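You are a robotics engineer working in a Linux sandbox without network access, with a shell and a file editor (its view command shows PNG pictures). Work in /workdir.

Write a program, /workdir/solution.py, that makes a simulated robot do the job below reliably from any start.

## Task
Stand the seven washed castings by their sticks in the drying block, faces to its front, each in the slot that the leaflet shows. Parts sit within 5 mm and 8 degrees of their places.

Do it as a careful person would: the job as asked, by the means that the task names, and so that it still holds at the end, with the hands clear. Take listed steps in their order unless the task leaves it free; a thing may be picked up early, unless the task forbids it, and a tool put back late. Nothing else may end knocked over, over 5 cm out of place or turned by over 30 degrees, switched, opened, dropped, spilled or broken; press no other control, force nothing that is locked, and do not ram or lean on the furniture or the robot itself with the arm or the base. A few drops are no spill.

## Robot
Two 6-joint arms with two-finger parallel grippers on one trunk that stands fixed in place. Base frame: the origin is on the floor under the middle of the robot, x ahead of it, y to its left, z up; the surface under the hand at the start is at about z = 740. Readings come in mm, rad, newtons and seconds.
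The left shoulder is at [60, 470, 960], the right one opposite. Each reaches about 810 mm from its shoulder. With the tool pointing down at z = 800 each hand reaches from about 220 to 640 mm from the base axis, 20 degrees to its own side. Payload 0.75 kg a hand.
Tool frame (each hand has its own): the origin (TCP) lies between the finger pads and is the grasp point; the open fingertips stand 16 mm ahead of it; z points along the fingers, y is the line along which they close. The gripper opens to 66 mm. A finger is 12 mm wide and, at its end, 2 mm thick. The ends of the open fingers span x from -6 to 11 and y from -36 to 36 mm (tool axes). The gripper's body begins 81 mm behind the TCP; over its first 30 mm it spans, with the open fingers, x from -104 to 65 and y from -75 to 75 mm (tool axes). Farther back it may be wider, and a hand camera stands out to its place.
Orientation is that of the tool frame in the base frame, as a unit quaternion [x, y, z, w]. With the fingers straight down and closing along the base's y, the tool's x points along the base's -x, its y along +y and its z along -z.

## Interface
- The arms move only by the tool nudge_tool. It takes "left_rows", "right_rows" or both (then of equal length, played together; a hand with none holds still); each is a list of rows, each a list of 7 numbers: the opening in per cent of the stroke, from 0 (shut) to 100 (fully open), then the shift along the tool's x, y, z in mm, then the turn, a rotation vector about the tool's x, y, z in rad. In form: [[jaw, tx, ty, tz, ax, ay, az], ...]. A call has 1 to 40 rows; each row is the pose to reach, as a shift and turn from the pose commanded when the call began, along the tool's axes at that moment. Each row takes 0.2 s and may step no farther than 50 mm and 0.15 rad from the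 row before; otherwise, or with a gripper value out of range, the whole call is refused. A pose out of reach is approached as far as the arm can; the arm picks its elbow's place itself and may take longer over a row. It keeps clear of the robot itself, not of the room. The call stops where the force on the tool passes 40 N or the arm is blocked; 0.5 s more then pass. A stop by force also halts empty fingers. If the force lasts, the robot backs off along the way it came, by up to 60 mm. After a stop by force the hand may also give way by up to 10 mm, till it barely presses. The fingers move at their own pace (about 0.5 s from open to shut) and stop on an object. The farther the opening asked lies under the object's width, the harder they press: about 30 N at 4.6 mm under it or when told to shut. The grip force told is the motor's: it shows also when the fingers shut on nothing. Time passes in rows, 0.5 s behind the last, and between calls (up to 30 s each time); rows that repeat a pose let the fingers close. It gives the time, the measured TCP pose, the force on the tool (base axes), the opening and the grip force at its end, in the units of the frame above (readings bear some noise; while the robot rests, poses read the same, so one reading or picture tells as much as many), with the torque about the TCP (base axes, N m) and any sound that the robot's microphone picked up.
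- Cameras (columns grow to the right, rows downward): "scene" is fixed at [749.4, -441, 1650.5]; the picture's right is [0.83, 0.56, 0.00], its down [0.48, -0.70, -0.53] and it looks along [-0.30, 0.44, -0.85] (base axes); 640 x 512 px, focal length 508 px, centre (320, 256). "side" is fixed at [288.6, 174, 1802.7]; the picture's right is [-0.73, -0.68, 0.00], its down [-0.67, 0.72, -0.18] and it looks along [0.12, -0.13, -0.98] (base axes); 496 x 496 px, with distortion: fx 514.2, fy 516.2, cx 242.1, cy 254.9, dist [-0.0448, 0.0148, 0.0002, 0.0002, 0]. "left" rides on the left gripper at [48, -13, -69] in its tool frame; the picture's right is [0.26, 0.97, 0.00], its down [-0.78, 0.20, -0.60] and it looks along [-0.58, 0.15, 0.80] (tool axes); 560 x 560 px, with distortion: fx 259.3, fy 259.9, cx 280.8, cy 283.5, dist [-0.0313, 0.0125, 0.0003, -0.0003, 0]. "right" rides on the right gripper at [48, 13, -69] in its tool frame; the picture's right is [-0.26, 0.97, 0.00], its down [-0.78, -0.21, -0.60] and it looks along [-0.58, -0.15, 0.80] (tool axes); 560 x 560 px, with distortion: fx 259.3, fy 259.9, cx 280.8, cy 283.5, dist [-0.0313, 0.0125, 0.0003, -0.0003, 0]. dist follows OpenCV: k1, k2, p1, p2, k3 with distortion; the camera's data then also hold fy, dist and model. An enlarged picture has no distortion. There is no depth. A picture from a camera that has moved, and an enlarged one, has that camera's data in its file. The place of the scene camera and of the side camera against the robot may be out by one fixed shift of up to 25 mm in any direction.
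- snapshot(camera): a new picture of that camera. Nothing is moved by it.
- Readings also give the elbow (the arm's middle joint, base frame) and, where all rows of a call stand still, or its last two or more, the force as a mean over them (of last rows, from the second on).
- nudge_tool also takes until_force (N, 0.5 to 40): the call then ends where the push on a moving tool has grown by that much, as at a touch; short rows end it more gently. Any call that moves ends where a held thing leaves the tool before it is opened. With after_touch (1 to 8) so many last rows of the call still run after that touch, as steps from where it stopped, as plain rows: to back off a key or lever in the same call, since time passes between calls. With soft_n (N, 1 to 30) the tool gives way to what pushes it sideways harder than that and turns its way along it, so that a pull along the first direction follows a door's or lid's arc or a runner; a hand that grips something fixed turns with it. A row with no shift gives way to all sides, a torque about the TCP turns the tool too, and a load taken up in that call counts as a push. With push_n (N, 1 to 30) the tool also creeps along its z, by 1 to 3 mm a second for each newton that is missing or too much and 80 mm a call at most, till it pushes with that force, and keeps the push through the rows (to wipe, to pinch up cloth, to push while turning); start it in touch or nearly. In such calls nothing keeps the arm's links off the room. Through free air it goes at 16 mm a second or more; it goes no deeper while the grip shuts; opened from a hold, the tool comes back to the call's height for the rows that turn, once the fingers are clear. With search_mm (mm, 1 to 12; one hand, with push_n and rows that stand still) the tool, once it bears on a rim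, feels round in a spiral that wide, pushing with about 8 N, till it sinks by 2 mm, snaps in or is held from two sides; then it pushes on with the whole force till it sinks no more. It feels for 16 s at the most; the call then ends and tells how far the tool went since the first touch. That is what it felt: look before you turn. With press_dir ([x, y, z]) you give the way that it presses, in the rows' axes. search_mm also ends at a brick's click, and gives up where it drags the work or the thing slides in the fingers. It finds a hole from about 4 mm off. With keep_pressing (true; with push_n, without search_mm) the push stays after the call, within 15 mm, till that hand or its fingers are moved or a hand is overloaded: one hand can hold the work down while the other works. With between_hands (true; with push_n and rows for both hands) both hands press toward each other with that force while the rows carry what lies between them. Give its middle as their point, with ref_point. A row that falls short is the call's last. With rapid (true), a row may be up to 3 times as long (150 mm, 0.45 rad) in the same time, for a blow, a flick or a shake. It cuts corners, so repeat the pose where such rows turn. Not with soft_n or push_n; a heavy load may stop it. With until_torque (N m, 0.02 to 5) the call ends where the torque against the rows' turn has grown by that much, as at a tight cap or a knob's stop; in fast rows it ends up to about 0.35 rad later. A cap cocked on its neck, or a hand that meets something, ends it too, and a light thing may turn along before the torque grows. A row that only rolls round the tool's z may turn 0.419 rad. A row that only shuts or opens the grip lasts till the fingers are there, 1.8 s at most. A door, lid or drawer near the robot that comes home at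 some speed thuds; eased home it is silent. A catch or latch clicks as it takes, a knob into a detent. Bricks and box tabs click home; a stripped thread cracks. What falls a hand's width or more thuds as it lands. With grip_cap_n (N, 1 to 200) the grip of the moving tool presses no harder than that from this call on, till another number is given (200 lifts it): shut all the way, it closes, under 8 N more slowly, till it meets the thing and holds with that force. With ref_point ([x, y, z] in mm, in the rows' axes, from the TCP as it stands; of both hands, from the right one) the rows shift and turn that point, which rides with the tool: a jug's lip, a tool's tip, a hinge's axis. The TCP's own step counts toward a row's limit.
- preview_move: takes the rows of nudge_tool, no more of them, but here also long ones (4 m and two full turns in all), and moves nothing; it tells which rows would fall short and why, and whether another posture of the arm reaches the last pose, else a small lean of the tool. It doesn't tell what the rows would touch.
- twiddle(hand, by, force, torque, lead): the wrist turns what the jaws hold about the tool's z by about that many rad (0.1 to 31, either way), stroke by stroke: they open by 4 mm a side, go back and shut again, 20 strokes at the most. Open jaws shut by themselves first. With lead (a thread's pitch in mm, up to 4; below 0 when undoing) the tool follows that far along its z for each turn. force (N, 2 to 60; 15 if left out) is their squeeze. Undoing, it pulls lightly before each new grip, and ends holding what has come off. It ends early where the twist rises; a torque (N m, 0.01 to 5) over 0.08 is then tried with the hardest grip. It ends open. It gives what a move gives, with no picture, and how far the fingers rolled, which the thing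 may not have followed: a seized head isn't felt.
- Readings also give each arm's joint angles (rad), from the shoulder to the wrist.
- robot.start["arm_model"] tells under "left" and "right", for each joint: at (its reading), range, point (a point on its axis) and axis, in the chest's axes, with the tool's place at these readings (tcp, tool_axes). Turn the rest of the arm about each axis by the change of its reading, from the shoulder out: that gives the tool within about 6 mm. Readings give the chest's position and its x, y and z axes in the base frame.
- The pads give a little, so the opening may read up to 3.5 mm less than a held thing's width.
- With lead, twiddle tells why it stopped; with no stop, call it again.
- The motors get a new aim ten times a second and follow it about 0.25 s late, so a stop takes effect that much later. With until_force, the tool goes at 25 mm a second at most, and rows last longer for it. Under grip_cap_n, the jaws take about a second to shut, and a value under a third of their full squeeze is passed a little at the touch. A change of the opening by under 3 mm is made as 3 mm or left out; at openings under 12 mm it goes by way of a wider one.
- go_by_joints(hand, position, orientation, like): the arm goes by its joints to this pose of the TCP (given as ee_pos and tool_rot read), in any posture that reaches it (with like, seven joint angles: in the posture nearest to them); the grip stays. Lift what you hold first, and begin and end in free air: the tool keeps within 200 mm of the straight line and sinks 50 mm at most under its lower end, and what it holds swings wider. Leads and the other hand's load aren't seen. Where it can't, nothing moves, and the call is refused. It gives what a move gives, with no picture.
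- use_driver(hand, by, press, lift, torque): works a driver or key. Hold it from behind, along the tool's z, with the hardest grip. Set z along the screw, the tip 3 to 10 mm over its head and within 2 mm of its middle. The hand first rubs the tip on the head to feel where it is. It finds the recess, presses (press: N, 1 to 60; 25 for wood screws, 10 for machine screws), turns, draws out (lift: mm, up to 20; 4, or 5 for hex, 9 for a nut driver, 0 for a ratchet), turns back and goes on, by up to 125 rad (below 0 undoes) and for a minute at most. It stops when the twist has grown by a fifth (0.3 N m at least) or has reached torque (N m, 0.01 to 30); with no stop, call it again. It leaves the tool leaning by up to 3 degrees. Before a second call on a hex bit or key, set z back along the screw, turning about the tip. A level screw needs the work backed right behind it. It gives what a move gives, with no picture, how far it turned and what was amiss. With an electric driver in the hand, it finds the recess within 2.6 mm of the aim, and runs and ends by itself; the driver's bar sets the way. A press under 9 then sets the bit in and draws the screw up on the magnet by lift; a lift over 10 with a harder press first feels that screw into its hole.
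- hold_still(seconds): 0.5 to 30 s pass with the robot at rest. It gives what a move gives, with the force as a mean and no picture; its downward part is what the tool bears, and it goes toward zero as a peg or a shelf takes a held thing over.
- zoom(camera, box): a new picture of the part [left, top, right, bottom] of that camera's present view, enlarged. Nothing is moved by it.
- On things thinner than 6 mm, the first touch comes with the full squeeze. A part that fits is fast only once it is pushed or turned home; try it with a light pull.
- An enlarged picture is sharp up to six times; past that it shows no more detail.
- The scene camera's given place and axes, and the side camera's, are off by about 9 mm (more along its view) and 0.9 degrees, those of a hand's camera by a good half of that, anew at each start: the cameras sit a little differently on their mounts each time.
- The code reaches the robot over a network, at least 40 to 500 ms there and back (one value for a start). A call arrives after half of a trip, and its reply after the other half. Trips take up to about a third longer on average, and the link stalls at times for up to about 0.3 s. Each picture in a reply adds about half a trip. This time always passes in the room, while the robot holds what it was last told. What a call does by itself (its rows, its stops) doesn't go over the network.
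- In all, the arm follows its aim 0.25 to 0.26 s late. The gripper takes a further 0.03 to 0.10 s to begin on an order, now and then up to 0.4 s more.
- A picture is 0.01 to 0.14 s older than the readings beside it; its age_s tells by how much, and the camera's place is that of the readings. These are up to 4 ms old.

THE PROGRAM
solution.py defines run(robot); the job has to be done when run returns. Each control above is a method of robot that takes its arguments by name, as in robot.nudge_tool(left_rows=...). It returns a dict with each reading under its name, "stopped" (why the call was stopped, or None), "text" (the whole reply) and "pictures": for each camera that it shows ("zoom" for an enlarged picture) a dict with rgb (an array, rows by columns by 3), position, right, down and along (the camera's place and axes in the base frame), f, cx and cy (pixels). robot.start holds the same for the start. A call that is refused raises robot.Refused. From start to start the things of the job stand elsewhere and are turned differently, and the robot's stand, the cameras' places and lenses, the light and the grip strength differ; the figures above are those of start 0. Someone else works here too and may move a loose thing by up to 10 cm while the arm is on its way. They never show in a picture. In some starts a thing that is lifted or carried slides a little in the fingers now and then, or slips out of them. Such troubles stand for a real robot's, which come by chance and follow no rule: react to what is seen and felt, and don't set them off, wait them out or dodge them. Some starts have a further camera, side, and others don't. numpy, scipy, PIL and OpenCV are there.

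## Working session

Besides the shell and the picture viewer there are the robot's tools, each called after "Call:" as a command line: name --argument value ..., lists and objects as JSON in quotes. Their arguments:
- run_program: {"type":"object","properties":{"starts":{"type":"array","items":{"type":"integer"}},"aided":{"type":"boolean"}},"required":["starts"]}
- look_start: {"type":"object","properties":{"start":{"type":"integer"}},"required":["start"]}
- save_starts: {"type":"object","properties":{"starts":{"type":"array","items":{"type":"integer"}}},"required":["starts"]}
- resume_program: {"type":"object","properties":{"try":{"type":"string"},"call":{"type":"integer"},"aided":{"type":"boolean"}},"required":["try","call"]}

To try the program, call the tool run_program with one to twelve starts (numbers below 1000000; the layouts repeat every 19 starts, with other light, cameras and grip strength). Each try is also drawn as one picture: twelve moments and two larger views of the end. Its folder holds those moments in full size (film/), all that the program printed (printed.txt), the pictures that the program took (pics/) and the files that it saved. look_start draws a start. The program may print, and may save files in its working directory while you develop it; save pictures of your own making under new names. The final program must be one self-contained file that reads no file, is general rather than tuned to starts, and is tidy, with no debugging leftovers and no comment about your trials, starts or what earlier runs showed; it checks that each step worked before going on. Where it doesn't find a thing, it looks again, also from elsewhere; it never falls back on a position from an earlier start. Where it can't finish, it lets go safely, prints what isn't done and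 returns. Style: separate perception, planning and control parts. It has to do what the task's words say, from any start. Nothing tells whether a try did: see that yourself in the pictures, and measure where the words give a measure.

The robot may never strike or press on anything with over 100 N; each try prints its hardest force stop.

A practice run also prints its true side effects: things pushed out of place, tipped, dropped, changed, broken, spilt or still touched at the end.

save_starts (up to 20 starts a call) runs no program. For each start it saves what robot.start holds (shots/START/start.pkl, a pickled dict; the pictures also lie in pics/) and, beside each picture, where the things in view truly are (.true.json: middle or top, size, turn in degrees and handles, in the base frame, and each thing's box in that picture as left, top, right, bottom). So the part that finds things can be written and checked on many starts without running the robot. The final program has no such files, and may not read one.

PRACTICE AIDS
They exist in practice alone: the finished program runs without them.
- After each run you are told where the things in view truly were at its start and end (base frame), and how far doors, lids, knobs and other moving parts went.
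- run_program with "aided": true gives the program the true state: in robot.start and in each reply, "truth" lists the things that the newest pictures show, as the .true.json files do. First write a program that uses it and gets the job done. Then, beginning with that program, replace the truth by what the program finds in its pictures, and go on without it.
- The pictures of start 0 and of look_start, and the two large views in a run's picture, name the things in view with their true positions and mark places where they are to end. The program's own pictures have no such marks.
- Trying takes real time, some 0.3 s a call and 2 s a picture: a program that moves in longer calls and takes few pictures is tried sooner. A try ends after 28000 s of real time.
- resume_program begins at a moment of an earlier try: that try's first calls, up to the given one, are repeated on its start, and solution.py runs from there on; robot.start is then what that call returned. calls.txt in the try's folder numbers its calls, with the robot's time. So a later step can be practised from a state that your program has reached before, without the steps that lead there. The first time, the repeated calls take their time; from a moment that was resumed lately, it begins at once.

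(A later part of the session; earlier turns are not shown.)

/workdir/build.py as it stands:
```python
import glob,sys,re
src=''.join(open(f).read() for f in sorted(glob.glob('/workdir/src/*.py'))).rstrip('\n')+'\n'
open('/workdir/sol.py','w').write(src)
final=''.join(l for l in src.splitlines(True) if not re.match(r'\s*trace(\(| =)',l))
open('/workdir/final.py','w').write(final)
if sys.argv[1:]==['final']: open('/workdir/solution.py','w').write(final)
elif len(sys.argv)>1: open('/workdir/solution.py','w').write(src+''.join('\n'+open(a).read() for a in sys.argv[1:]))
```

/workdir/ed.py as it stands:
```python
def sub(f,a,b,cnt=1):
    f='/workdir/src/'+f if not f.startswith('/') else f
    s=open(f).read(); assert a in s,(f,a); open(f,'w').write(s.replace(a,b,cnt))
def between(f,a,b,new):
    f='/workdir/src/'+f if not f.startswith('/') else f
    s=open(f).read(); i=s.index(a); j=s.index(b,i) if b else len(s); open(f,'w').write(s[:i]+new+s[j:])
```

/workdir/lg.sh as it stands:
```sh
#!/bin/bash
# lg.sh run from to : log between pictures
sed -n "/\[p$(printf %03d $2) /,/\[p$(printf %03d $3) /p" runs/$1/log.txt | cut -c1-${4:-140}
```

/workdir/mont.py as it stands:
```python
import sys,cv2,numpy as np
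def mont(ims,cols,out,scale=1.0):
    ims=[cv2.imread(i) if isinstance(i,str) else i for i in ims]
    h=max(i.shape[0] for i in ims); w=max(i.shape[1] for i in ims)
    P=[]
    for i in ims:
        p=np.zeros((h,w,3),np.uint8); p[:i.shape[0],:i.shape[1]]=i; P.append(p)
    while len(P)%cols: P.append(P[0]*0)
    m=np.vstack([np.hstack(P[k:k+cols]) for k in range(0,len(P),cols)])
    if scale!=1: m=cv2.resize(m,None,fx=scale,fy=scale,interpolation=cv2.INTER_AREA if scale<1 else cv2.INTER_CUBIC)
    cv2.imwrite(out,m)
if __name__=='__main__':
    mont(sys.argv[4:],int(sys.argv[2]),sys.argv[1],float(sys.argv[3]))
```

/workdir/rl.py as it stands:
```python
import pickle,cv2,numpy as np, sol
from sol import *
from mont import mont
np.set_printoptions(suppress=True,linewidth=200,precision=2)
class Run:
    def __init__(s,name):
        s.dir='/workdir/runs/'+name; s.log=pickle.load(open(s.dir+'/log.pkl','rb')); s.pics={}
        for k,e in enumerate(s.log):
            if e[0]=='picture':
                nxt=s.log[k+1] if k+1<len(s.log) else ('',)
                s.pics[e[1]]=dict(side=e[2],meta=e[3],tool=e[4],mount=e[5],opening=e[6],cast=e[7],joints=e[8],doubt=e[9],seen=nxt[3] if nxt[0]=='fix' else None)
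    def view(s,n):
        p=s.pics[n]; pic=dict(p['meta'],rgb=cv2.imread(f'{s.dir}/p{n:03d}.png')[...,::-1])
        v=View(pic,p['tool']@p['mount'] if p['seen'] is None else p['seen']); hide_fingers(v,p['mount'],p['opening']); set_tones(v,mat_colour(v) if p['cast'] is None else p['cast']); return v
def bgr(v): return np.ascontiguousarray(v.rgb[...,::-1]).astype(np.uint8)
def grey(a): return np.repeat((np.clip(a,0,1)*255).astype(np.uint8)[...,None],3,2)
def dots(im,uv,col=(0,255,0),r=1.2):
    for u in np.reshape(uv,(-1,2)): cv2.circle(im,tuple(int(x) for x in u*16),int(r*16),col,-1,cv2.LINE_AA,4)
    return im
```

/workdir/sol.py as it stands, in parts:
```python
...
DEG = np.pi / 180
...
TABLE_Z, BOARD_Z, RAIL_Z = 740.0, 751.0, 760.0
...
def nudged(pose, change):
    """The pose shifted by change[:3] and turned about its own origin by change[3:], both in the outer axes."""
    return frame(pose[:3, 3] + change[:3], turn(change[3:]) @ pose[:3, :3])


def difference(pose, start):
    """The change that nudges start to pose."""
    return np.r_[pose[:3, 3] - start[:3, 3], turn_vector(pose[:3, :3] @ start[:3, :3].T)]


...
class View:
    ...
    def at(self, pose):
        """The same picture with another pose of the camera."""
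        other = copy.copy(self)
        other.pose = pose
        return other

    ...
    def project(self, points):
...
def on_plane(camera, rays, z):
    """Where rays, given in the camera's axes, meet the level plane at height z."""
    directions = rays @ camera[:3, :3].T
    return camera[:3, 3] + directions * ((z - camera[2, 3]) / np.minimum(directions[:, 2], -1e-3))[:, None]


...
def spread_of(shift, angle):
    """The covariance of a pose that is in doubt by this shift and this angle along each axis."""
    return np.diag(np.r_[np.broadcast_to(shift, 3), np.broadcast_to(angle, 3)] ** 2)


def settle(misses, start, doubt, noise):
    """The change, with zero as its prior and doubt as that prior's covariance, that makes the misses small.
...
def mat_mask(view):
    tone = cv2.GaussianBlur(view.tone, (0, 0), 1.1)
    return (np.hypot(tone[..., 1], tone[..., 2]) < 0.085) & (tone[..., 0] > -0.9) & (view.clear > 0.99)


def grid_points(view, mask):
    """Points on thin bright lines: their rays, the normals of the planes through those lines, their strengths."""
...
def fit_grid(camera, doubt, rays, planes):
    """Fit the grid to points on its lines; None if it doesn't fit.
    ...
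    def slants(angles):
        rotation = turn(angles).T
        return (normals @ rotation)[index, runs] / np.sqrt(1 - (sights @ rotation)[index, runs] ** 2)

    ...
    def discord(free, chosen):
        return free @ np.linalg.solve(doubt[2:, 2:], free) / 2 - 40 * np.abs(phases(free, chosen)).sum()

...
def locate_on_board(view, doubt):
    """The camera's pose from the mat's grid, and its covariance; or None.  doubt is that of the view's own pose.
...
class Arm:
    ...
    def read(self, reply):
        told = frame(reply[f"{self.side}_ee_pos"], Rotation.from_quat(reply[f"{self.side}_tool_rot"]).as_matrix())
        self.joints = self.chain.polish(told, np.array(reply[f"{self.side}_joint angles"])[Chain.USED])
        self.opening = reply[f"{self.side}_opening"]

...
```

```bash
cd /workdir && cat > t34.py <<'E'
from rl import *
import sys
def raw(R,n):
    v=R.view(n); p=R.pics[n]; return v.at(p['tool']@p['mount']),p
ims=[]
for name,n in (('028_start136',157),('028_start148',61),('025_start120',83)):
    R=Run(name); v,p=raw(R,n); mask=mat_mask(v); lines=grid_points(v,mask); D=p['doubt']+spread_of(1.0,0.3*DEG)
    print(name,n,len(lines[0]),np.sqrt(np.diag(D))*[1,1,1,57.3,57.3,57.3])
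    for scale in (1,0.05):
        f=fit_grid(v.pose,D*scale,*lines[:2])
        if f is None: print('none'); continue
        cam,spread,axis,line,good=f
        print('  ',difference(cam,v.pose)*[1,1,1,57.3,57.3,57.3],good.mean().round(2),good[axis==0].sum(),good[axis==1].sum(),(axis==0).sum(),(axis==1).sum())
        im=bgr(v); uv=v.project(on_plane(v.pose,lines[0],BOARD_Z)); dots(im,uv[good],(0,255,0),0.6); dots(im,uv[~good],(0,0,255),0.6); ims.append(im[:330,60:500] if v.focal[0]<300 else cv2.resize(im,(440,330)))
cv2.imwrite('v/a.png',np.vstack([np.hstack(ims[0::2]),np.hstack(ims[1::2])]))
E
python t34.py
```

```text
028_start136 157 2439 [6.1  4.91 7.37 1.11 1.07 1.15]
   [-0.54 -0.12 -7.17  1.25 -0.06 -0.03] 0.78 1034 861 1204 1235
   [-0.82 -0.97 -0.16  0.03 -0.06 -0.12] 0.88 1061 1090 1204 1235
028_start148 61 4364 [ 7.77  6.63 10.84  1.37  1.12  1.39]
   [ 0.51  1.55 -6.02  0.78 -1.77  0.23] 0.52 1594 696 2336 2028
   [ 1.92  1.83  0.68 -0.09 -0.08 -0.11] 0.74 1735 1502 2336 2028
025_start120 83 293 [3.83 3.41 5.88 1.31 1.18 1.1 ]
   [  9.1    6.35 -11.99  -3.24   1.45  -0.17] 0.56 87 76 211 82
   [  9.18   6.32 -11.93  -3.23   1.46  -0.18] 0.55 86 76 211 82
```

View /workdir/v/a.png

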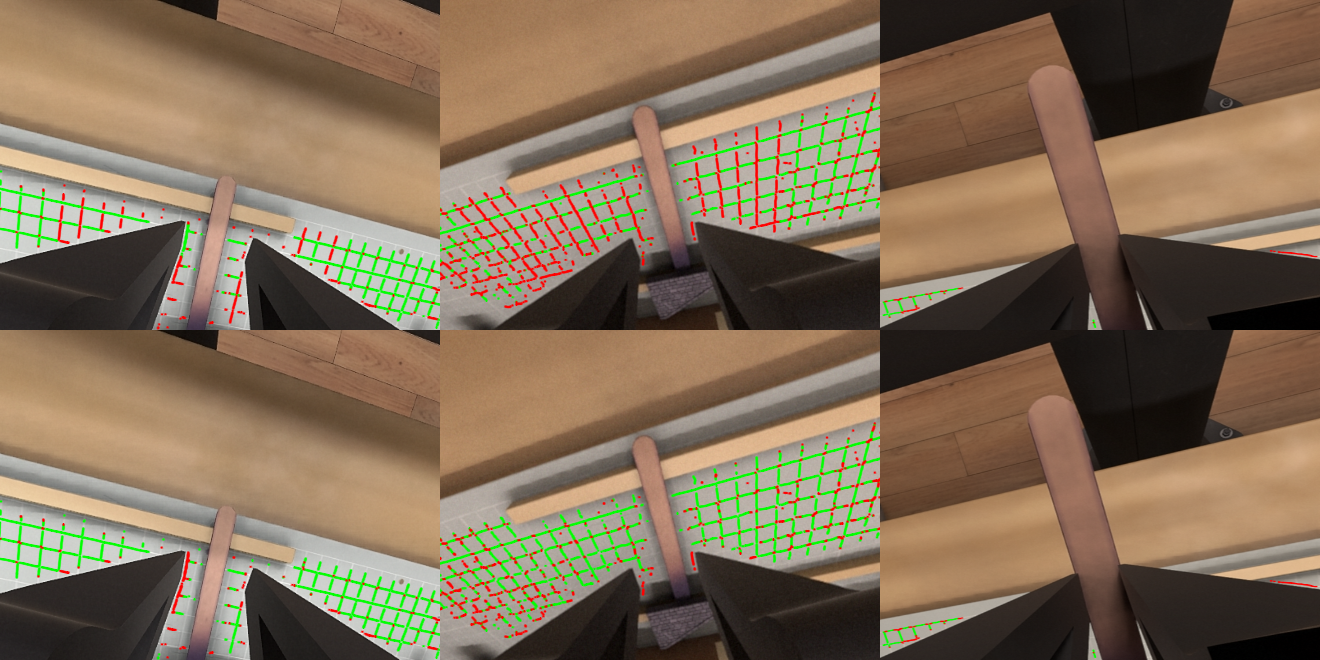

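```bash
cd /workdir && cp sol.py sol_v9.py && cp -r src src_v9 && cat > /tmp/e.py <<'E'
from ed import *
f='34_board.py'
between(f,'''    angles = settle(slants''','''    change = np.r_[-np.angle(''','''    def refined(free):
        for chosen in (inner, straight):
            simplex = np.vstack([free, free + np.diag([1.5, *np.full(3, 0.4 * DEG)])])
            free = minimize(discord, free, args=(chosen,), method="Nelder-Mead",
                            options=dict(initial_simplex=simplex, xatol=0.1, fatol=0.01)).x
        return free

    angles = settle(slants, np.zeros(3), doubt[3:, 3:] / 15, 0.03)[0]
    straight = np.abs(slants(angles)) < 0.2
    if straight.sum() < 150:
        return None
    spots = on_plane(camera, rays, BOARD_Z)
    distance = np.linalg.norm(spots - np.median(spots[straight], axis=0), axis=1)
    inner = straight & (distance <= np.percentile(distance[straight], 40))
    starts = np.array([np.r_[share * (camera[2, 3] - BOARD_Z), angles] for share in np.arange(-0.2, 0.2, 0.004)])
    discords = np.array([discord(start, inner) for start in starts])
    dips = [k for k in np.argsort(discords) if discords[k] == discords[max(k - 2, 0):k + 3].min()]
    free = min(map(refined, [np.zeros(4), *starts[dips[:3]]]), key=lambda free: discord(free, straight))
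''')
E
PYTHONPATH=.:$PYTHONPATH python /tmp/e.py && python build.py dev.py && cat > t35.py <<'E'
# false-lock rate of the mat fix, old against new, with priors drawn from the doubt
from rl import *
import sys,glob,time,sol_v9,collections
from multiprocessing import Pool
def work(name):
    R=Run(name); rng=np.random.default_rng(0); out=[]
    L=open(R.dir+'/log.txt').read().split('\n')
    ns=[int(L[i-1][4:7]) for i,l in enumerate(L) if l.startswith('learn') and L[i-1].startswith('  [p') and int(l.split(']')[1].split()[0])<3]
    ns=[n for n in ns if R.pics[n]['meta']['f']<300][::int(sys.argv[1])]
    for n in ns:
        v=R.view(n); p=R.pics[n]; true=v.pose
        for _ in range(2):
            w=v.at(nudged(true,rng.multivariate_normal(np.zeros(6),p['doubt'])*0.7)); r=[]
            for m in (sol_v9,sol):
                t=time.time(); f=m.locate_on_board(w,p['doubt']); d=None if f is None else difference(f[0],true)
                r.append(('none' if f is None else 'z' if abs(d[2])>2.5 else 'xy' if np.abs(d[:2]).max()>5 else 'ok',time.time()-t))
            out.append((name,n,r))
    return out
if __name__=='__main__':
    with Pool() as p: O=sum(p.map(work,[d[5:] for d in sorted(glob.glob('runs/028_*'))],1),[])
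    print(collections.Counter((r[0][0],r[1][0]) for _,_,r in O),[round(np.mean([r[k][1] for _,_,r in O]),2) for k in (0,1)])
    print([(a[9:],n,r[1][0]) for a,n,r in O if r[1][0]!='ok'])
E
python t34.py; time python t35.py 2
```

```text
028_start136 157 2439 [6.1  4.91 7.37 1.11 1.07 1.15]
   [-1.   -1.18  7.03 -1.28  0.03 -0.23] 0.77 1049 840 1204 1235
   [-0.82 -0.97 -0.16  0.03 -0.06 -0.12] 0.88 1061 1090 1204 1235
028_start148 61 4364 [ 7.77  6.63 10.84  1.37  1.12  1.39]
   [ 2.01  1.81  0.71 -0.08 -0.04 -0.11] 0.76 1722 1578 2336 2028
   [ 1.92  1.83  0.68 -0.09 -0.08 -0.11] 0.74 1735 1502 2336 2028
025_start120 83 293 [3.83 3.41 5.88 1.31 1.18 1.1 ]
   [  9.1    6.35 -11.99  -3.24   1.45  -0.17] 0.56 87 76 211 82
   [  9.18   6.32 -11.93  -3.23   1.46  -0.18] 0.55 86 76 211 82
Counter({('ok', 'ok'): 313, ('z', 'ok'): 3}) [np.float64(0.16), np.float64(0.2)]
[]
real	1m2.639s
user	2m3.365s
sys	0m0.504s
```

```bash
cd /workdir && cat > /tmp/e.py <<'E'
from ed import *
f='34_board.py'
between(f,'''    def refined(free):''','''    angles = settle(slants''','''    def refined(free, chosen):
        simplex = np.vstack([free, free + np.diag([1.5, *np.full(3, 0.4 * DEG)])])
        return minimize(discord, free, args=(chosen,), method="Nelder-Mead",
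                        options=dict(initial_simplex=simplex, xatol=0.1, fatol=0.01)).x

''')
sub(f,'''    free = min(map(refined, [np.zeros(4), *starts[dips[:3]]]), key=lambda free: discord(free, straight))
''','''    starts = [np.zeros(4), *starts[dips[:2]], *(refined(start, inner) for start in starts[dips[:3]])]
    free = min((refined(start, straight) for start in starts), key=lambda free: discord(free, straight))
''')
E
PYTHONPATH=.:$PYTHONPATH python /tmp/e.py && python build.py dev.py && python t34.py && sed -i "s/runs\/028_\*/runs\/02[578]_*/" t35.py && time python t35.py 1
```

```text
028_start136 157 2439 [6.1  4.91 7.37 1.11 1.07 1.15]
   [-0.82 -0.97 -0.16  0.03 -0.06 -0.12] 0.88 1061 1088 1204 1235
   [-0.82 -0.97 -0.16  0.03 -0.06 -0.12] 0.88 1061 1090 1204 1235
028_start148 61 4364 [ 7.77  6.63 10.84  1.37  1.12  1.39]
   [ 2.01  1.81  0.71 -0.08 -0.04 -0.11] 0.76 1722 1578 2336 2028
   [ 1.92  1.83  0.68 -0.09 -0.08 -0.11] 0.74 1735 1502 2336 2028
025_start120 83 293 [3.83 3.41 5.88 1.31 1.18 1.1 ]
   [  9.1    6.35 -11.99  -3.24   1.45  -0.17] 0.56 87 76 211 82
   [  9.18   6.32 -11.93  -3.23   1.46  -0.18] 0.55 86 76 211 82
Counter({('ok', 'ok'): 1308, ('z', 'ok'): 4, ('z', 'z'): 4, ('xy', 'xy'): 2, ('none', 'ok'): 2}) [np.float64(0.17), np.float64(0.22)]
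[('120', 174, 'z'), ('120', 183, 'xy'), ('133', 110, 'z'), ('139', 93, 'xy'), ('142', 35, 'z'), ('148', 84, 'z')]
real	4m36.389s
user	9m4.291s
sys	0m1.788s
```

```bash
cd /workdir && ./lg.sh 028_start142 39 46 130 | grep -v "miss \[.*turn" | head -60; python t21.py 028 | cut -c1-150 | awk 'NR<4 || /stall|STALL/' | head
```

```text
  [p039 right f=721 tcp [  28.9 -135.2  875.7]]
held [ 0.   -0.12  0.    0.06 -0.09  0.46 -0.  ] [1. 1.] True
  [p040 right f=259 tcp [  28.8 -135.3  875.6]]
block marks [ 3.48 -1.4   2.6 ] 1.638433
block shares [0.88 0.95 0.74]
learn right [ 4.46 -0.27  2.34 -0.13 -0.05 -0.53] 4 [0.11 0.26 0.21 0.05 0.08 0.08]
  t=226.7 right tcp [  84.7 -133.3  859.3] o 8.8 F [-2.2, -3.2, 1.8] e [ 3  4 10  6 -6 -5]  
  [p041 right f=559 tcp [  84.  -133.5  858.6]]
held [-0.   -0.16  0.    0.05 -0.05  0.48 -0.04] [0.97 1.  ] True
block marks [ 2.41  1.   -1.54] 1.4737413
block shares [1.   1.   0.95]
learn right [-0.18  0.8  -0.36 -0.03 -0.04 -0.08] 0 [0.36 1.   0.52 0.26 0.23 0.51]
  t=228.7 right tcp [  83.3 -138.8  853.7] o 8.8 F [2.8, 4.5, -4.2] e [ 4 43 -1 -1  0  2]  
  t=230.7 right tcp [  83.6 -132.2  852.4] o 8.8 F [-1.7, -3.5, 2.1] e [ 0  2  9 12 -7 -8]  
slot miss [-0.93  1.81] 5.1 [-0.15 -0.03 -0.08]
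  t=232.0 right tcp [  84.5 -138.4  853.9] o 8.8 F [1.6, 4.4, -4.3] e [ 5 49 -8  8  3  1]  
  t=234.1 right tcp [  83.9 -133.6  850.3] o 8.8 F [-2.2, -4.0, 2.4] e [-2  6  8 12 -5 -7]  
slot miss [-0.31  0.77] 3.0 [ 0.04 -0.03  0.03]
  t=235.2 right tcp [  84.  -134.3  844.2] o 8.8 F [-1.3, -3.3, 2.8] e [-3  5  8 -1 -4  5]  
bow 0.5 [ 0.26  0.47 -3.11]
  t=238.2 right tcp [  82.9 -135.4  838.7] o 8.8 F [2.4, 1.1, 0.4] e [ 0  6  0  4 -6 -3]  
sink 5.0 [-0.9 -1.2] [-0.69 -0.24 -8.62] [ 0.03 -0.07 -0.29]
  t=241.2 right tcp [  83.7 -134.3  832.7] o 8.8 F [-1.8, -1.7, 3.3] e [ 1  7  0  4 -3 -4]  
sink 6.0 [-0.21 -0.07] [  0.24   0.79 -14.56] [ 0.12  0.11 -0.25]
  t=244.2 right tcp [  85.2 -133.8  829.9] o 8.8 F [-2.4, -1.2, 5.5] e [-2  0 -1  6 -5 -9]  
sink 6.0 [0.07 0.24] [  1.89   1.39 -17.42] [-0.04  0.22 -0.22]
  t=247.2 right tcp [  85.6 -133.8  829.6] o 8.8 F [-3.2, -4.2, 10.6] e [  1  -2   0   5   6 -11]  
sink 6.0 [0.57 0.42] [  2.79   1.17 -17.6 ] [ 0.17  0.79 -0.11]
  t=250.2 right tcp [  84.  -134.2  829.5] o 8.8 F [-0.8, 0.0, 10.0] e [ -2  -4  -3 -10   4  -9]  
sink 8.5 [-3.12 -1.96] [  1.63   0.95 -17.64] [ 0.11  1.23 -0.71]
  t=253.2 right tcp [  82.5 -134.9  829.3] o 8.8 F [-1.1, 1.1, 11.4] e [-1 -6 -8 -9  6 -5]  
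sink 11.0 [-5.64 -4.11] [  0.45   0.71 -17.75] [-0.43  1.52 -0.53]
  t=254.4 right tcp [  82.4 -134.8  829.7] o 8.8 F [-0.8, 1.3, -1.2] e [ 2 26  1 11  0 -6]  
EVENT stall
  t=257.5 right tcp [  82.1 -135.2  863.5] o 8.8 F [1.7, 2.9, -3.4] e [ 1 44 -4 10  1 -4]  
  t=259.9 right tcp [  82.7 -135.5  856.6] o 8.8 F [-2.0, -3.6, 2.3] e [  2   3  11  13  -2 -13]  
  [p042 right f=597 tcp [  82.2 -135.5  855.8]]
held [-0.   -0.2   0.   -0.01  2.3   0.41 -0.07] [0.97 0.15] True
EVENT the right-hand brick wall has moved in the fingers
  t=263.1 right tcp [  82.  -136.1  887.7] o 8.8 F [-0.3, -0.9, -3.4] e [ 0 45  5 10  1 -6]  
  t=265.4 right tcp [  51.6 -135.9  913.2] o 8.8 F [3.0, 4.5, -3.1] e [-3 43 -5  3 -4  0]  
  t=272.6 right tcp [ -69.1 -137.6  898.9] o 8.8 F [-3.5, -3.8, -0.7] e [  5   1  16  -7 -10   2]  
  [p043 right f=721 tcp [ -69.1 -137.6  898.9]]
held [-0.01 -0.13  0.   -0.06  6.16 -0.36 -0.16] [1.   0.22] True
  [p044 right f=259 tcp [ -69.  -137.6  899. ]]
search held [30.  0.] [64.  0.] 124
search held [28.  2.] [64.  1.] 134
EVENT moved in hand 13 -4 2
lay down [-117.   20.  761.] 28.33333333333333 [ -0. -10.  -0.] [-49.35  20.28 778.58]
  t=279.9 right tcp [ -67.8 -136.9  899.3] o 8.8 F [2.7, 2.7, -1.1] e [ 0 27 -1  0  2 -1]  
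  t=283.4 right tcp [-78.4  20.  888.8] o 8.8 F [-4.2, -8.9, -0.9] e [ -2  -4  31  -5 -16  -1]  
  [p045 right f=617 tcp [-78.2  20.6 889. ]]
held [-0.    0.13  0.   -0.13  2.28  0.01  0.16] [0.82 0.95] True
EVENT moved in hand 0 2 2
  [p046 right f=475 tcp [-78.2  20.6 889. ]]
133 66 l 0 50 25 sw  -0.4 w -0.07  0.03 dx0 -0.2 aim  0.5 bow x  0.7 z -1.7 slot x  1.6 n 4
133 136 l 1 50 25 sw  -0.4 w -0.08  0.02 dx0 -0.2 aim  0.5 bow x  0.2 z -4.0 slot x -0.4 n 3
133 145 l 5 50 25 sw   1.6 w -0.06 -0.02 dx0  0.1 aim  0.5 bow x  1.2 z -2.2 slot x -0.4 n 5
142 41 r 3 50 25 sw  -0.1 w -0.10 -0.04 dx0 -0.2 aim  0.5 bow x  0.8 z -3.1 STALL
```

```bash
cd /workdir && python build.py dev.py && python lint.py final.py && awk 'length>120' final.py | head -3
```

```text
unused: []
```

Call:
run_program --starts '[144,145,146,147,149,150,151,152,153,157,164,167]'

```text
start 144: the program ran to its end; ended at 647 s after 379 calls; force stops 0; side effects: none; picture: runs/029_start144/film.png
truly, at the start (base frame, mm): drying block middle [443.0, -5.0, 771.0], turned -90.0 degrees; washed stone portal middle [378.0, 390.0, 764.0], turned -90.0 degrees; washed brick portal middle [376.0, 260.0, 764.0], turned -90.0 degrees; washed bridge face middle [376.0, -282.0, 764.0], turned -90.0 degrees; washed left-hand stone wall middle [327.0, -87.0, 764.0], turned -90.0 degrees; washed right-hand stone wall middle [383.0, -413.0, 764.0], turned -90.0 degrees; washed left-hand brick wall middle [327.0, 123.0, 764.0], turned -90.0 degrees; washed right-hand brick wall middle [327.0, 12.0, 764.0], turned -90.0 degrees; long work board middle [375.0, -5.0, 750.0], turned -90.0 degrees; drying leaflet middle [687.0, 25.0, 873.0], turned -81.0 degrees
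truly, at the end (base frame, mm): drying block middle [443.0, -5.0, 771.0], turned -90.0 degrees; washed stone portal middle [415.0, 120.0, 827.0], turned -90.0 degrees; washed brick portal middle [416.0, 7.0, 824.0], turned -90.0 degrees; washed bridge face middle [417.0, -123.0, 824.0], turned -90.0 degrees; washed left-hand stone wall middle [459.0, 132.0, 831.0], turned -90.0 degrees; washed right-hand stone wall middle [459.0, 39.0, 831.0], turned -90.0 degrees; washed left-hand brick wall middle [460.0, -48.0, 831.0], turned -90.0 degrees; washed right-hand brick wall middle [460.0, -141.0, 831.0], turned -90.0 degrees; yellow plug middle [340.0, 608.0, 746.0], turned -91.0 degrees; red plug middle [292.0, 625.0, 746.0], turned -91.0 degrees; blue plug middle [340.0, 642.0, 746.0], turned -91.0 degrees; white plug middle [292.0, 659.0, 746.0], turned -91.0 degrees; black plug middle [340.0, 676.0, 746.0], turned -91.0 degrees; green plug middle [292.0, 693.0, 746.0], turned -91.0 degrees; red lead middle [571.0, 624.0, 742.0]; white lead middle [571.0, 658.0, 742.0]
65 moved in hand 0 2 0
65 the brick portal has moved in the fingers
All seven castings stand in their slots.

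start 145: the program ran to its end; ended at 1229 s after 696 calls; force stops 0; side effects: none; picture: runs/029_start145/film.png
truly, at the start (base frame, mm): drying block middle [493.0, -5.0, 771.0], turned -90.0 degrees; washed stone portal middle [429.0, 390.0, 764.0], turned -90.0 degrees; washed brick portal middle [426.0, 260.0, 764.0], turned -90.0 degrees; washed bridge face middle [426.0, -282.0, 764.0], turned -90.0 degrees; washed left-hand stone wall middle [377.0, -87.0, 764.0], turned -90.0 degrees; washed right-hand stone wall middle [433.0, -413.0, 764.0], turned -90.0 degrees; washed left-hand brick wall middle [377.0, 123.0, 764.0], turned -90.0 degrees; washed right-hand brick wall middle [377.0, 12.0, 764.0], turned -90.0 degrees; long work board middle [425.0, -5.0, 750.0], turned -90.0 degrees; drying leaflet middle [775.0, -80.0, 873.0], turned -82.0 degrees
truly, at the end (base frame, mm): drying block middle [493.0, -5.0, 771.0], turned -90.0 degrees; washed stone portal middle [466.0, 120.0, 827.0], turned -90.0 degrees; washed brick portal middle [466.0, 7.0, 824.0], turned -90.0 degrees; washed bridge face middle [465.0, -123.0, 824.0], turned -90.0 degrees; washed left-hand stone wall middle [510.0, 132.0, 831.0], turned -90.0 degrees; washed right-hand stone wall middle [509.0, 39.0, 831.0], turned -90.0 degrees; washed left-hand brick wall middle [509.0, -49.0, 831.0], turned -90.0 degrees; washed right-hand brick wall middle [509.0, -142.0, 831.0], turned -90.0 degrees; red lead middle [621.0, 624.0, 742.0]; white lead middle [621.0, 658.0, 742.0]; yellow lead middle [669.0, 607.0, 742.0]
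23 moved in hand 0 3 0
23 the right-hand stone wall has moved in the fingers
43 moved in hand 0 -1 -2
50 moved in hand 0 4 0
50 the right-hand stone wall has moved in the fingers
79 moved in hand 0 2 0
93 moved in hand 0 -6 0
98 the right arm was stopped: stopped in row 8 (right hand): the he
165 the stone portal has moved in the fingers
166 moved in hand 0 11 0
185 moved in hand 0 -2 0
185 the stone portal has moved in the fingers
All seven castings stand in their slots.

start 146: the program ran to its end; ended at 2114 s after 1252 calls; force stops 0; side effects: none; picture: runs/029_start146/film.png
truly, at the start (base frame, mm): drying block middle [440.0, -52.0, 771.0], turned -89.0 degrees; washed stone portal middle [368.0, 342.0, 764.0], turned -89.0 degrees; washed brick portal middle [367.0, 212.0, 764.0], turned -89.0 degrees; washed bridge face middle [378.0, -330.0, 764.0], turned -89.0 degrees; washed left-hand stone wall middle [325.0, -136.0, 764.0], turned -89.0 degrees; washed right-hand stone wall middle [388.0, -461.0, 764.0], turned -89.0 degrees; washed left-hand brick wall middle [321.0, 74.0, 764.0], turned -89.0 degrees; washed right-hand brick wall middle [323.0, -37.0, 764.0], turned -89.0 degrees; long work board middle [372.0, -53.0, 750.0], turned -89.0 degrees
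truly, at the end (base frame, mm): drying block middle [440.0, -52.0, 771.0], turned -89.0 degrees; washed stone portal middle [410.0, 73.0, 827.0], turned -89.0 degrees; washed brick portal middle [413.0, -40.0, 824.0], turned -89.0 degrees; washed bridge face middle [382.0, -332.0, 764.0], turned -88.0 degrees; washed left-hand stone wall middle [454.0, 85.0, 831.0], turned -89.0 degrees; washed right-hand stone wall middle [456.0, -7.0, 831.0], turned -89.0 degrees; washed left-hand brick wall middle [458.0, -95.0, 831.0], turned -89.0 degrees; washed right-hand brick wall middle [460.0, -187.0, 831.0], turned -89.0 degrees; red lead middle [571.0, 574.0, 742.0]; white lead middle [571.0, 608.0, 742.0]; yellow lead middle [619.0, 557.0, 742.0]; long work board middle [372.0, -53.0, 750.0], turned -89.0 degrees; green lead middle [571.0, 642.0, 742.0]; blue lead middle [619.0, 591.0, 742.0]; drying leaflet middle [685.0, -180.0, 873.0], turned -107.0 degrees; black lead middle [619.0, 625.0, 742.0]
57 moved in hand 0 0 0
83 no block at close look
84 no block at close look
85 no block at close look
85 the bridge face's stick doesn't go into its slot
107 no block at close look
108 no block at close look
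109 no block at close look
109 the bridge face's stick doesn't go into its slot
131 no block at close look
132 no block at close look
133 no block at close look
133 the bridge face's stick doesn't go into its slot
155 no block at close look
156 no block at close look
157 no block at close look
157 the bridge face's stick doesn't go into its slot
179 no block at close look
180 no block at close look
181 no block at close look
181 the bridge face's stick doesn't go into its slot
203 no block at close look
204 no block at close look
205 no block at close look
205 the bridge face's stick doesn't go into its slot
227 no block at close look
228 no block at close look
229 no block at close look
229 the bridge face's stick doesn't go into its slot
251 no block at close look
252 no block at close look
253 no block at close look
253 the bridge face's stick doesn't go into its slot
275 no block at close look
276 no block at close look
277 no block at close look
277 the bridge face's stick doesn't go into its slot
299 no block at close look
300 no block at close look
301 no block at close look
301 the bridge face's stick doesn't go into its slot
323 no block at close look
324 no block at close look
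325 no block at close look
325 the bridge face's stick doesn't go into its slot
347 no block at close look
348 no block at close look
349 no block at close look
349 the bridge face's stick doesn't go into its slot
370 moved in hand -1 0 0
370 the bridge face has moved in the fingers
392 no block at close look
393 no block at close look
394 no block at close look
394 the bridge face's stick doesn't go into its slot
416 no block at close look
417 no block at close look
418 no block at close look
418 the bridge face's stick doesn't go into its slot
440 no block at close look
441 no block at close look
442 no block at close look
442 the bridge face's stick doesn't go into its slot
Not done: the bridge face.

start 147: the program ran to its end; ended at 703 s after 377 calls; force stops 0; side effects: none; picture: runs/029_start147/film.png
truly, at the start (base frame, mm): drying block middle [443.0, 45.0, 771.0], turned -90.0 degrees; washed stone portal middle [378.0, 440.0, 764.0], turned -90.0 degrees; washed brick portal middle [375.0, 310.0, 764.0], turned -90.0 degrees; washed bridge face middle [376.0, -232.0, 764.0], turned -90.0 degrees; washed left-hand stone wall middle [327.0, -37.0, 764.0], turned -90.0 degrees; washed right-hand stone wall middle [383.0, -363.0, 764.0], turned -90.0 degrees; washed left-hand brick wall middle [327.0, 173.0, 764.0], turned -90.0 degrees; washed right-hand brick wall middle [327.0, 62.0, 764.0], turned -90.0 degrees; long work board middle [375.0, 45.0, 750.0], turned -90.0 degrees; yellow plug middle [340.0, 658.0, 746.0], turned -91.0 degrees; drying leaflet middle [757.0, 98.0, 873.0], turned -76.0 degrees
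truly, at the end (base frame, mm): drying block middle [443.0, 45.0, 771.0], turned -90.0 degrees; washed stone portal middle [416.0, 170.0, 827.0], turned -90.0 degrees; washed brick portal middle [416.0, 57.0, 824.0], turned -90.0 degrees; washed bridge face middle [416.0, -73.0, 824.0], turned -90.0 degrees; washed left-hand stone wall middle [459.0, 181.0, 831.0], turned -90.0 degrees; washed right-hand stone wall middle [460.0, 90.0, 831.0], turned -90.0 degrees; washed left-hand brick wall middle [460.0, 1.0, 831.0], turned -90.0 degrees; washed right-hand brick wall middle [460.0, -92.0, 831.0], turned -90.0 degrees; long work board middle [375.0, 45.0, 750.0], turned -90.0 degrees; red lead middle [571.0, 674.0, 742.0]
31 moved in hand 0 3 0
46 moved in hand 0 4 0
62 moved in hand 0 5 0
All seven castings stand in their slots.

start 149: the program ran to its end; ended at 583 s after 329 calls; force stops 0; side effects: none; picture: runs/029_start149/film.png
truly, at the start (base frame, mm): drying block middle [443.0, -5.0, 771.0], turned -90.0 degrees; washed stone portal middle [379.0, 390.0, 764.0], turned -90.0 degrees; washed brick portal middle [376.0, 260.0, 764.0], turned -90.0 degrees; washed bridge face middle [376.0, -282.0, 764.0], turned -90.0 degrees; washed left-hand stone wall middle [327.0, -87.0, 764.0], turned -90.0 degrees; washed right-hand stone wall middle [383.0, -413.0, 764.0], turned -90.0 degrees; washed left-hand brick wall middle [327.0, 123.0, 764.0], turned -90.0 degrees; washed right-hand brick wall middle [327.0, 12.0, 764.0], turned -90.0 degrees; long work board middle [375.0, -5.0, 750.0], turned -90.0 degrees
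truly, at the end (base frame, mm): drying block middle [444.0, -5.0, 771.0], turned -90.0 degrees; washed stone portal middle [417.0, 120.0, 827.0], turned -90.0 degrees; washed brick portal middle [417.0, 6.0, 824.0], turned -90.0 degrees; washed bridge face middle [417.0, -122.0, 824.0], turned -90.0 degrees; washed left-hand stone wall middle [460.0, 131.0, 831.0], turned -90.0 degrees; washed right-hand stone wall middle [460.0, 38.0, 831.0], turned -90.0 degrees; washed left-hand brick wall middle [460.0, -49.0, 831.0], turned -90.0 degrees; washed right-hand brick wall middle [460.0, -142.0, 831.0], turned -90.0 degrees; long work board middle [375.0, -5.0, 750.0], turned -90.0 degrees
41 moved in hand 0 6 0
All seven castings stand in their slots.

start 150: the program ran to its end; ended at 715 s after 339 calls; force stops 0; side effects: none; picture: runs/029_start150/film.png
truly, at the start (base frame, mm): drying block middle [443.0, -5.0, 771.0], turned -90.0 degrees; washed stone portal middle [378.0, 390.0, 764.0], turned -90.0 degrees; washed brick portal middle [376.0, 260.0, 764.0], turned -90.0 degrees; washed bridge face middle [376.0, -282.0, 764.0], turned -90.0 degrees; washed left-hand stone wall middle [327.0, -87.0, 764.0], turned -90.0 degrees; washed right-hand stone wall middle [383.0, -413.0, 764.0], turned -90.0 degrees; washed left-hand brick wall middle [327.0, 123.0, 764.0], turned -90.0 degrees; washed right-hand brick wall middle [327.0, 12.0, 764.0], turned -90.0 degrees; long work board middle [375.0, -5.0, 750.0], turned -90.0 degrees; drying leaflet middle [711.0, 38.0, 873.0], turned -100.0 degrees
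truly, at the end (base frame, mm): drying block middle [442.0, -4.0, 771.0], turned -90.0 degrees; washed stone portal middle [415.0, 121.0, 827.0], turned -90.0 degrees; washed brick portal middle [415.0, 8.0, 824.0], turned -90.0 degrees; washed bridge face middle [415.0, -121.0, 824.0], turned -90.0 degrees; washed left-hand stone wall middle [459.0, 132.0, 831.0], turned -90.0 degrees; washed right-hand stone wall middle [459.0, 40.0, 831.0], turned -90.0 degrees; washed left-hand brick wall middle [459.0, -47.0, 831.0], turned -90.0 degrees; washed right-hand brick wall middle [459.0, -141.0, 831.0], turned -90.0 degrees
All seven castings stand in their slots.

start 151: the program ran to its end; ended at 1286 s after 592 calls; force stops 0; side effects: none; picture: runs/029_start151/film.png
truly, at the start (base frame, mm): drying block middle [444.0, -105.0, 771.0], turned -89.0 degrees; washed stone portal middle [371.0, 289.0, 764.0], turned -89.0 degrees; washed brick portal middle [371.0, 159.0, 764.0], turned -89.0 degrees; washed bridge face middle [382.0, -383.0, 764.0], turned -89.0 degrees; washed left-hand stone wall middle [329.0, -189.0, 764.0], turned -89.0 degrees; washed right-hand stone wall middle [392.0, -514.0, 764.0], turned -89.0 degrees; washed left-hand brick wall middle [325.0, 21.0, 764.0], turned -89.0 degrees; washed right-hand brick wall middle [327.0, -90.0, 764.0], turned -89.0 degrees; long work board middle [376.0, -106.0, 750.0], turned -89.0 degrees; drying leaflet middle [678.0, -158.0, 873.0], turned -95.0 degrees
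truly, at the end (base frame, mm): drying block middle [444.0, -105.0, 771.0], turned -89.0 degrees; washed stone portal middle [415.0, 19.0, 827.0], turned -89.0 degrees; washed brick portal middle [418.0, -93.0, 824.0], turned -88.0 degrees; washed bridge face middle [420.0, -223.0, 824.0], turned -89.0 degrees; washed left-hand stone wall middle [458.0, 31.0, 831.0], turned -89.0 degrees; washed right-hand stone wall middle [460.0, -60.0, 831.0], turned -89.0 degrees; washed left-hand brick wall middle [462.0, -149.0, 831.0], turned -89.0 degrees; washed right-hand brick wall middle [464.0, -240.0, 831.0], turned -89.0 degrees; red lead middle [571.0, 524.0, 742.0]; white lead middle [571.0, 558.0, 742.0]; green lead middle [571.0, 592.0, 742.0]; long work board middle [376.0, -106.0, 750.0], turned -89.0 degrees; yellow lead middle [619.0, 507.0, 742.0]; blue lead middle [619.0, 541.0, 742.0]; black lead middle [619.0, 575.0, 742.0]; drying leaflet middle [678.0, -158.0, 873.0], turned -95.0 degrees
21 the right arm was stopped: stopped in row 6 (right hand): the he
56 moved in hand 0 13 0
56 the left-hand brick wall has moved in the fingers
75 moved in hand 0 3 0
97 moved in hand 0 6 0
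97 the left-hand stone wall has moved in the fingers
150 moved in hand 0 3 0
150 the stone portal has moved in the fingers
All seven castings stand in their slots.

start 152: the program ran to its end; ended at 768 s after 399 calls; force stops 0; side effects: none; picture: runs/029_start152/film.png
truly, at the start (base frame, mm): drying block middle [493.0, -5.0, 771.0], turned -90.0 degrees; washed stone portal middle [428.0, 390.0, 764.0], turned -90.0 degrees; washed brick portal middle [426.0, 260.0, 764.0], turned -90.0 degrees; washed bridge face middle [426.0, -282.0, 764.0], turned -90.0 degrees; washed left-hand stone wall middle [377.0, -87.0, 764.0], turned -90.0 degrees; washed right-hand stone wall middle [433.0, -413.0, 764.0], turned -90.0 degrees; washed left-hand brick wall middle [377.0, 123.0, 764.0], turned -90.0 degrees; washed right-hand brick wall middle [377.0, 12.0, 764.0], turned -90.0 degrees; long work board middle [425.0, -5.0, 750.0], turned -90.0 degrees; yellow plug middle [390.0, 608.0, 746.0], turned -91.0 degrees
truly, at the end (base frame, mm): drying block middle [493.0, -5.0, 771.0], turned -90.0 degrees; washed stone portal middle [467.0, 119.0, 827.0], turned -90.0 degrees; washed brick portal middle [467.0, 7.0, 824.0], turned -90.0 degrees; washed bridge face middle [466.0, -123.0, 824.0], turned -90.0 degrees; washed left-hand stone wall middle [510.0, 131.0, 831.0], turned -90.0 degrees; washed right-hand stone wall middle [510.0, 39.0, 831.0], turned -90.0 degrees; washed left-hand brick wall middle [510.0, -48.0, 831.0], turned -90.0 degrees; washed right-hand brick wall middle [510.0, -142.0, 831.0], turned -90.0 degrees; yellow plug middle [390.0, 608.0, 746.0], turned -91.0 degrees; red plug middle [342.0,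 625.0, 746.0], turned -91.0 degrees; blue plug middle [390.0, 642.0, 746.0], turned -91.0 degrees; white plug middle [342.0, 659.0, 746.0], turned -91.0 degrees; black plug middle [390.0, 676.0, 746.0], turned -91.0 degrees; green plug middle [342.0, 693.0, 746.0], turned -91.0 degrees; red lead middle [621.0, 624.0, 742.0]; white lead middle [621.0, 658.0, 742.0]
52 moved in hand 0 3 0
68 moved in hand 0 2 0
All seven castings stand in their slots.

start 153: the program ran to its end; ended at 744 s after 357 calls; force stops 0; side effects: none; picture: runs/029_start153/film.png
truly, at the start (base frame, mm): drying block middle [493.0, -55.0, 771.0], turned -90.0 degrees; washed stone portal middle [429.0, 340.0, 764.0], turned -90.0 degrees; washed brick portal middle [426.0, 210.0, 764.0], turned -90.0 degrees; washed bridge face middle [426.0, -332.0, 764.0], turned -90.0 degrees; washed left-hand stone wall middle [377.0, -137.0, 764.0], turned -90.0 degrees; washed right-hand stone wall middle [433.0, -463.0, 764.0], turned -90.0 degrees; washed left-hand brick wall middle [377.0, 73.0, 764.0], turned -90.0 degrees; washed right-hand brick wall middle [377.0, -38.0, 764.0], turned -90.0 degrees; long work board middle [425.0, -55.0, 750.0], turned -90.0 degrees
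truly, at the end (base frame, mm): drying block middle [495.0, -55.0, 771.0], turned -90.0 degrees; washed stone portal middle [467.0, 70.0, 827.0], turned -90.0 degrees; washed brick portal middle [469.0, -43.0, 824.0], turned -90.0 degrees; washed bridge face middle [469.0, -173.0, 824.0], turned -90.0 degrees; washed left-hand stone wall middle [511.0, 81.0, 831.0], turned -89.0 degrees; washed right-hand stone wall middle [512.0, -10.0, 831.0], turned -90.0 degrees; washed left-hand brick wall middle [512.0, -99.0, 831.0], turned -89.0 degrees; washed right-hand brick wall middle [513.0, -190.0, 831.0], turned -90.0 degrees; red lead middle [621.0, 574.0, 742.0]; white lead middle [621.0, 608.0, 742.0]; long work board middle [425.0, -55.0, 750.0], turned -90.0 degrees; yellow lead middle [669.0, 557.0, 742.0]; green lead middle [621.0, 642.0, 742.0]; blue lead middle [669.0, 591.0, 742.0]
40 moved in hand 0 -3 0
All seven castings stand in their slots.

start 157: the program ran to its end; ended at 622 s after 355 calls; force stops 0; side effects: none; picture: runs/029_start157/film.png
truly, at the start (base frame, mm): drying block middle [492.0, -56.0, 771.0], turned -89.0 degrees; washed stone portal middle [420.0, 338.0, 764.0], turned -89.0 degrees; washed brick portal middle [419.0, 208.0, 764.0], turned -89.0 degrees; washed bridge face middle [431.0, -334.0, 764.0], turned -89.0 degrees; washed left-hand stone wall middle [378.0, -140.0, 764.0], turned -89.0 degrees; washed right-hand stone wall middle [440.0, -465.0, 764.0], turned -89.0 degrees; washed left-hand brick wall middle [373.0, 70.0, 764.0], turned -89.0 degrees; washed right-hand brick wall middle [376.0, -41.0, 764.0], turned -89.0 degrees; long work board middle [424.0, -57.0, 750.0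], turned -89.0 degrees; drying leaflet middle [732.0, 44.0, 873.0], turned -90.0 degrees
truly, at the end (base frame, mm): drying block middle [493.0, -56.0, 771.0], turned -89.0 degrees; washed stone portal middle [463.0, 68.0, 827.0], turned -89.0 degrees; washed brick portal middle [466.0, -45.0, 824.0], turned -89.0 degrees; washed bridge face middle [469.0, -174.0, 824.0], turned -89.0 degrees; washed left-hand stone wall middle [506.0, 81.0, 831.0], turned -89.0 degrees; washed right-hand stone wall middle [508.0, -12.0, 831.0], turned -89.0 degrees; washed left-hand brick wall middle [510.0, -99.0, 831.0], turned -89.0 degrees; washed right-hand brick wall middle [512.0, -191.0, 831.0], turned -89.0 degrees; yellow plug middle [390.0, 558.0, 746.0], turned -91.0 degrees; red plug middle [342.0, 575.0, 746.0], turned -91.0 degrees; blue plug middle [390.0, 592.0, 746.0], turned -91.0 degrees; white plug middle [342.0, 609.0, 746.0], turned -91.0 degrees; black plug middle [390.0, 626.0, 746.0], turned -91.0 degrees; green plug middle [342.0, 643.0, 746.0], turned -91.0 degrees; red lead middle [621.0, 574.0, 742.0]; long work board middle [424.0, -57.0, 750.0], turned -89.0 degrees
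All seven castings stand in their slots.

start 164: the program ran to its end; ended at 710 s after 415 calls; force stops 0; side effects: none; picture: runs/029_start164/film.png
truly, at the start (base frame, mm): drying block middle [493.0, -5.0, 771.0], turned -90.0 degrees; washed stone portal middle [429.0, 390.0, 764.0], turned -90.0 degrees; washed brick portal middle [426.0, 260.0, 764.0], turned -90.0 degrees; washed bridge face middle [426.0, -282.0, 764.0], turned -90.0 degrees; washed left-hand stone wall middle [377.0, -87.0, 764.0], turned -90.0 degrees; washed right-hand stone wall middle [433.0, -413.0, 764.0], turned -90.0 degrees; washed left-hand brick wall middle [377.0, 123.0, 764.0], turned -90.0 degrees; washed right-hand brick wall middle [377.0, 12.0, 764.0], turned -90.0 degrees; long work board middle [425.0, -5.0, 750.0], turned -90.0 degrees; drying leaflet middle [775.0, -80.0, 873.0], turned -82.0 degrees; yellow plug middle [391.0, 608.0, 746.0], turned -91.0 degrees
truly, at the end (base frame, mm): drying block middle [493.0, -5.0, 771.0], turned -90.0 degrees; washed stone portal middle [467.0, 120.0, 827.0], turned -90.0 degrees; washed brick portal middle [467.0, 7.0, 824.0], turned -90.0 degrees; washed bridge face middle [466.0, -123.0, 824.0], turned -90.0 degrees; washed left-hand stone wall middle [511.0, 131.0, 831.0], turned -90.0 degrees; washed right-hand stone wall middle [510.0, 39.0, 831.0], turned -90.0 degrees; washed left-hand brick wall middle [510.0, -49.0, 831.0], turned -90.0 degrees; washed right-hand brick wall middle [510.0, -141.0, 831.0], turned -90.0 degrees; yellow plug middle [391.0, 608.0, 746.0], turned -91.0 degrees; red plug middle [343.0, 625.0, 746.0], turned -91.0 degrees; blue plug middle [391.0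, 642.0, 746.0], turned -91.0 degrees; white plug middle [343.0, 659.0, 746.0], turned -91.0 degrees; black plug middle [391.0, 676.0, 746.0], turned -91.0 degrees; green plug middle [343.0, 693.0, 746.0], turned -91.0 degrees; red lead middle [621.0, 624.0, 742.0]; white lead middle [621.0, 658.0, 742.0]
22 moved in hand 0 8 0
All seven castings stand in their slots.

start 167: the program ran to its end; ended at 1107 s after 561 calls; force stops 0; side effects: none; picture: runs/029_start167/film.png
truly, at the start (base frame, mm): drying block middle [543.0, -2.0, 771.0], turned -89.0 degrees; washed stone portal middle [469.0, 391.0, 764.0], turned -89.0 degrees; washed brick portal middle [469.0, 261.0, 764.0], turned -89.0 degrees; washed bridge face middle [483.0, -281.0, 764.0], turned -89.0 degrees; washed left-hand stone wall middle [429.0, -87.0, 764.0], turned -89.0 degrees; washed right-hand stone wall middle [493.0, -412.0, 764.0], turned -89.0 degrees; washed left-hand brick wall middle [424.0, 123.0, 764.0], turned -89.0 degrees; washed right-hand brick wall middle [427.0, 12.0, 764.0], turned -89.0 degrees; long work board middle [475.0, -4.0, 750.0], turned -89.0 degrees
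truly, at the end (base frame, mm): drying block middle [543.0, -2.0, 771.0], turned -89.0 degrees; washed stone portal middle [513.0, 121.0, 827.0], turned -89.0 degrees; washed brick portal middle [517.0, 9.0, 824.0], turned -89.0 degrees; washed bridge face middle [520.0, -121.0, 824.0], turned -89.0 degrees; washed left-hand stone wall middle [557.0, 134.0, 831.0], turned -88.0 degrees; washed right-hand stone wall middle [559.0, 42.0, 831.0], turned -89.0 degrees; washed left-hand brick wall middle [561.0, -45.0, 831.0], turned -89.0 degrees; washed right-hand brick wall middle [563.0, -138.0, 831.0], turned -89.0 degrees; yellow plug middle [440.0, 608.0, 746.0], turned -91.0 degrees; red plug middle [392.0, 625.0, 746.0], turned -91.0 degrees; blue plug middle [440.0, 642.0, 746.0], turned -91.0 degrees; white plug middle [392.0, 659.0, 746.0], turned -91.0 degrees; black plug middle [440.0, 676.0, 746.0], turned -91.0 degrees; green plug middle [392.0, 693.0, 746.0], turned -91.0 degrees
57 the left-hand stone wall's stick isn't between the fingers
91 the left-hand brick wall isn't where it was
104 the left-hand brick wall isn't where it was
120 moved in hand 1 13 0
All seven castings stand in their slots.
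```

```bash
cd /workdir; ./lg.sh 029_start146 81 86 130 | grep -v "miss \[.*turn"; python mont.py v/a.png 3 0.75 runs/029_start146/p082.png runs/029_start146/p083.png runs/029_start146/p107.png
```

```text
  [p081 right f=688 tcp [ -17.7 -117.2  876.2]]
held [ 0.   -0.24 -0.    0.01 -0.05  0.01  0.03] [0.82 0.95] True
  [p082 right f=259 tcp [ -17.7 -117.1  876.2]]
block marks [ 5.57 -2.    1.51] 1.4108498
block shares [0.81 0.62 0.74]
learn right [ 3.2  -0.48  1.78 -0.11 -0.13 -0.65] 2 [0.13 0.23 0.24 0.04 0.07 0.07]
  t=477.1 right tcp [  37.4 -118.4  856.4] o 9.0 F [-2.5, -3.0, 1.6] e [ 2  0 16  0  2  0]  
  [p083 right f=572 tcp [  37.  -118.2  855.3]]
held [ 0.   -0.33  0.    0.06 -0.17 -0.01  0.07] [0.76 1.  ] True
block marks [-0.89  0.24  0.03] 0.6497834
EVENT no block at close look
  t=479.3 right tcp [  38.1 -117.7  858.2] o 9.0 F [-0.3, -1.4, 1.7] e [ 0 -3 14 -7 -6  5]  
  [p084 right f=573 tcp [  38.  -117.8  857.4]]
held [ 0.   -0.33  0.    0.06 -0.14  0.01  0.06] [0.71 0.98] True
block marks [ 3.79  8.24 -0.61] 0.5711142
EVENT no block at close look
  t=481.5 right tcp [  38.  -119.3  856.5] o 9.0 F [-0.5, -0.8, 1.5] e [-1 -1 13 -6 -5  5]  
  [p085 right f=573 tcp [  37.9 -119.   855.5]]
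held [ 0.   -0.3  -0.    0.03 -0.15  0.08  0.07] [0.82 1.  ] True
block marks [-1.66  1.25  0.57] 0.72915876
EVENT no block at close look
EVENT the bridge face's stick doesn't go into its slot
  t=484.0 right tcp [  38.3 -120.4  886.6] o 9.0 F [0.5, -0.4, -3.4] e [ 0 36 11  2  8  6]  
  t=486.0 right tcp [   9.5 -120.2  912.1] o 9.0 F [2.4, 3.4, -2.6] e [-4 31  4 -7 -8  9]  
  t=492.6 right tcp [ -70.2 -120.1  898.8] o 9.0 F [-3.4, -3.6, -1.0] e [ 1  1 17  0 -7  2]  
  [p086 right f=688 tcp [ -70.1 -120.   898.7]]
```

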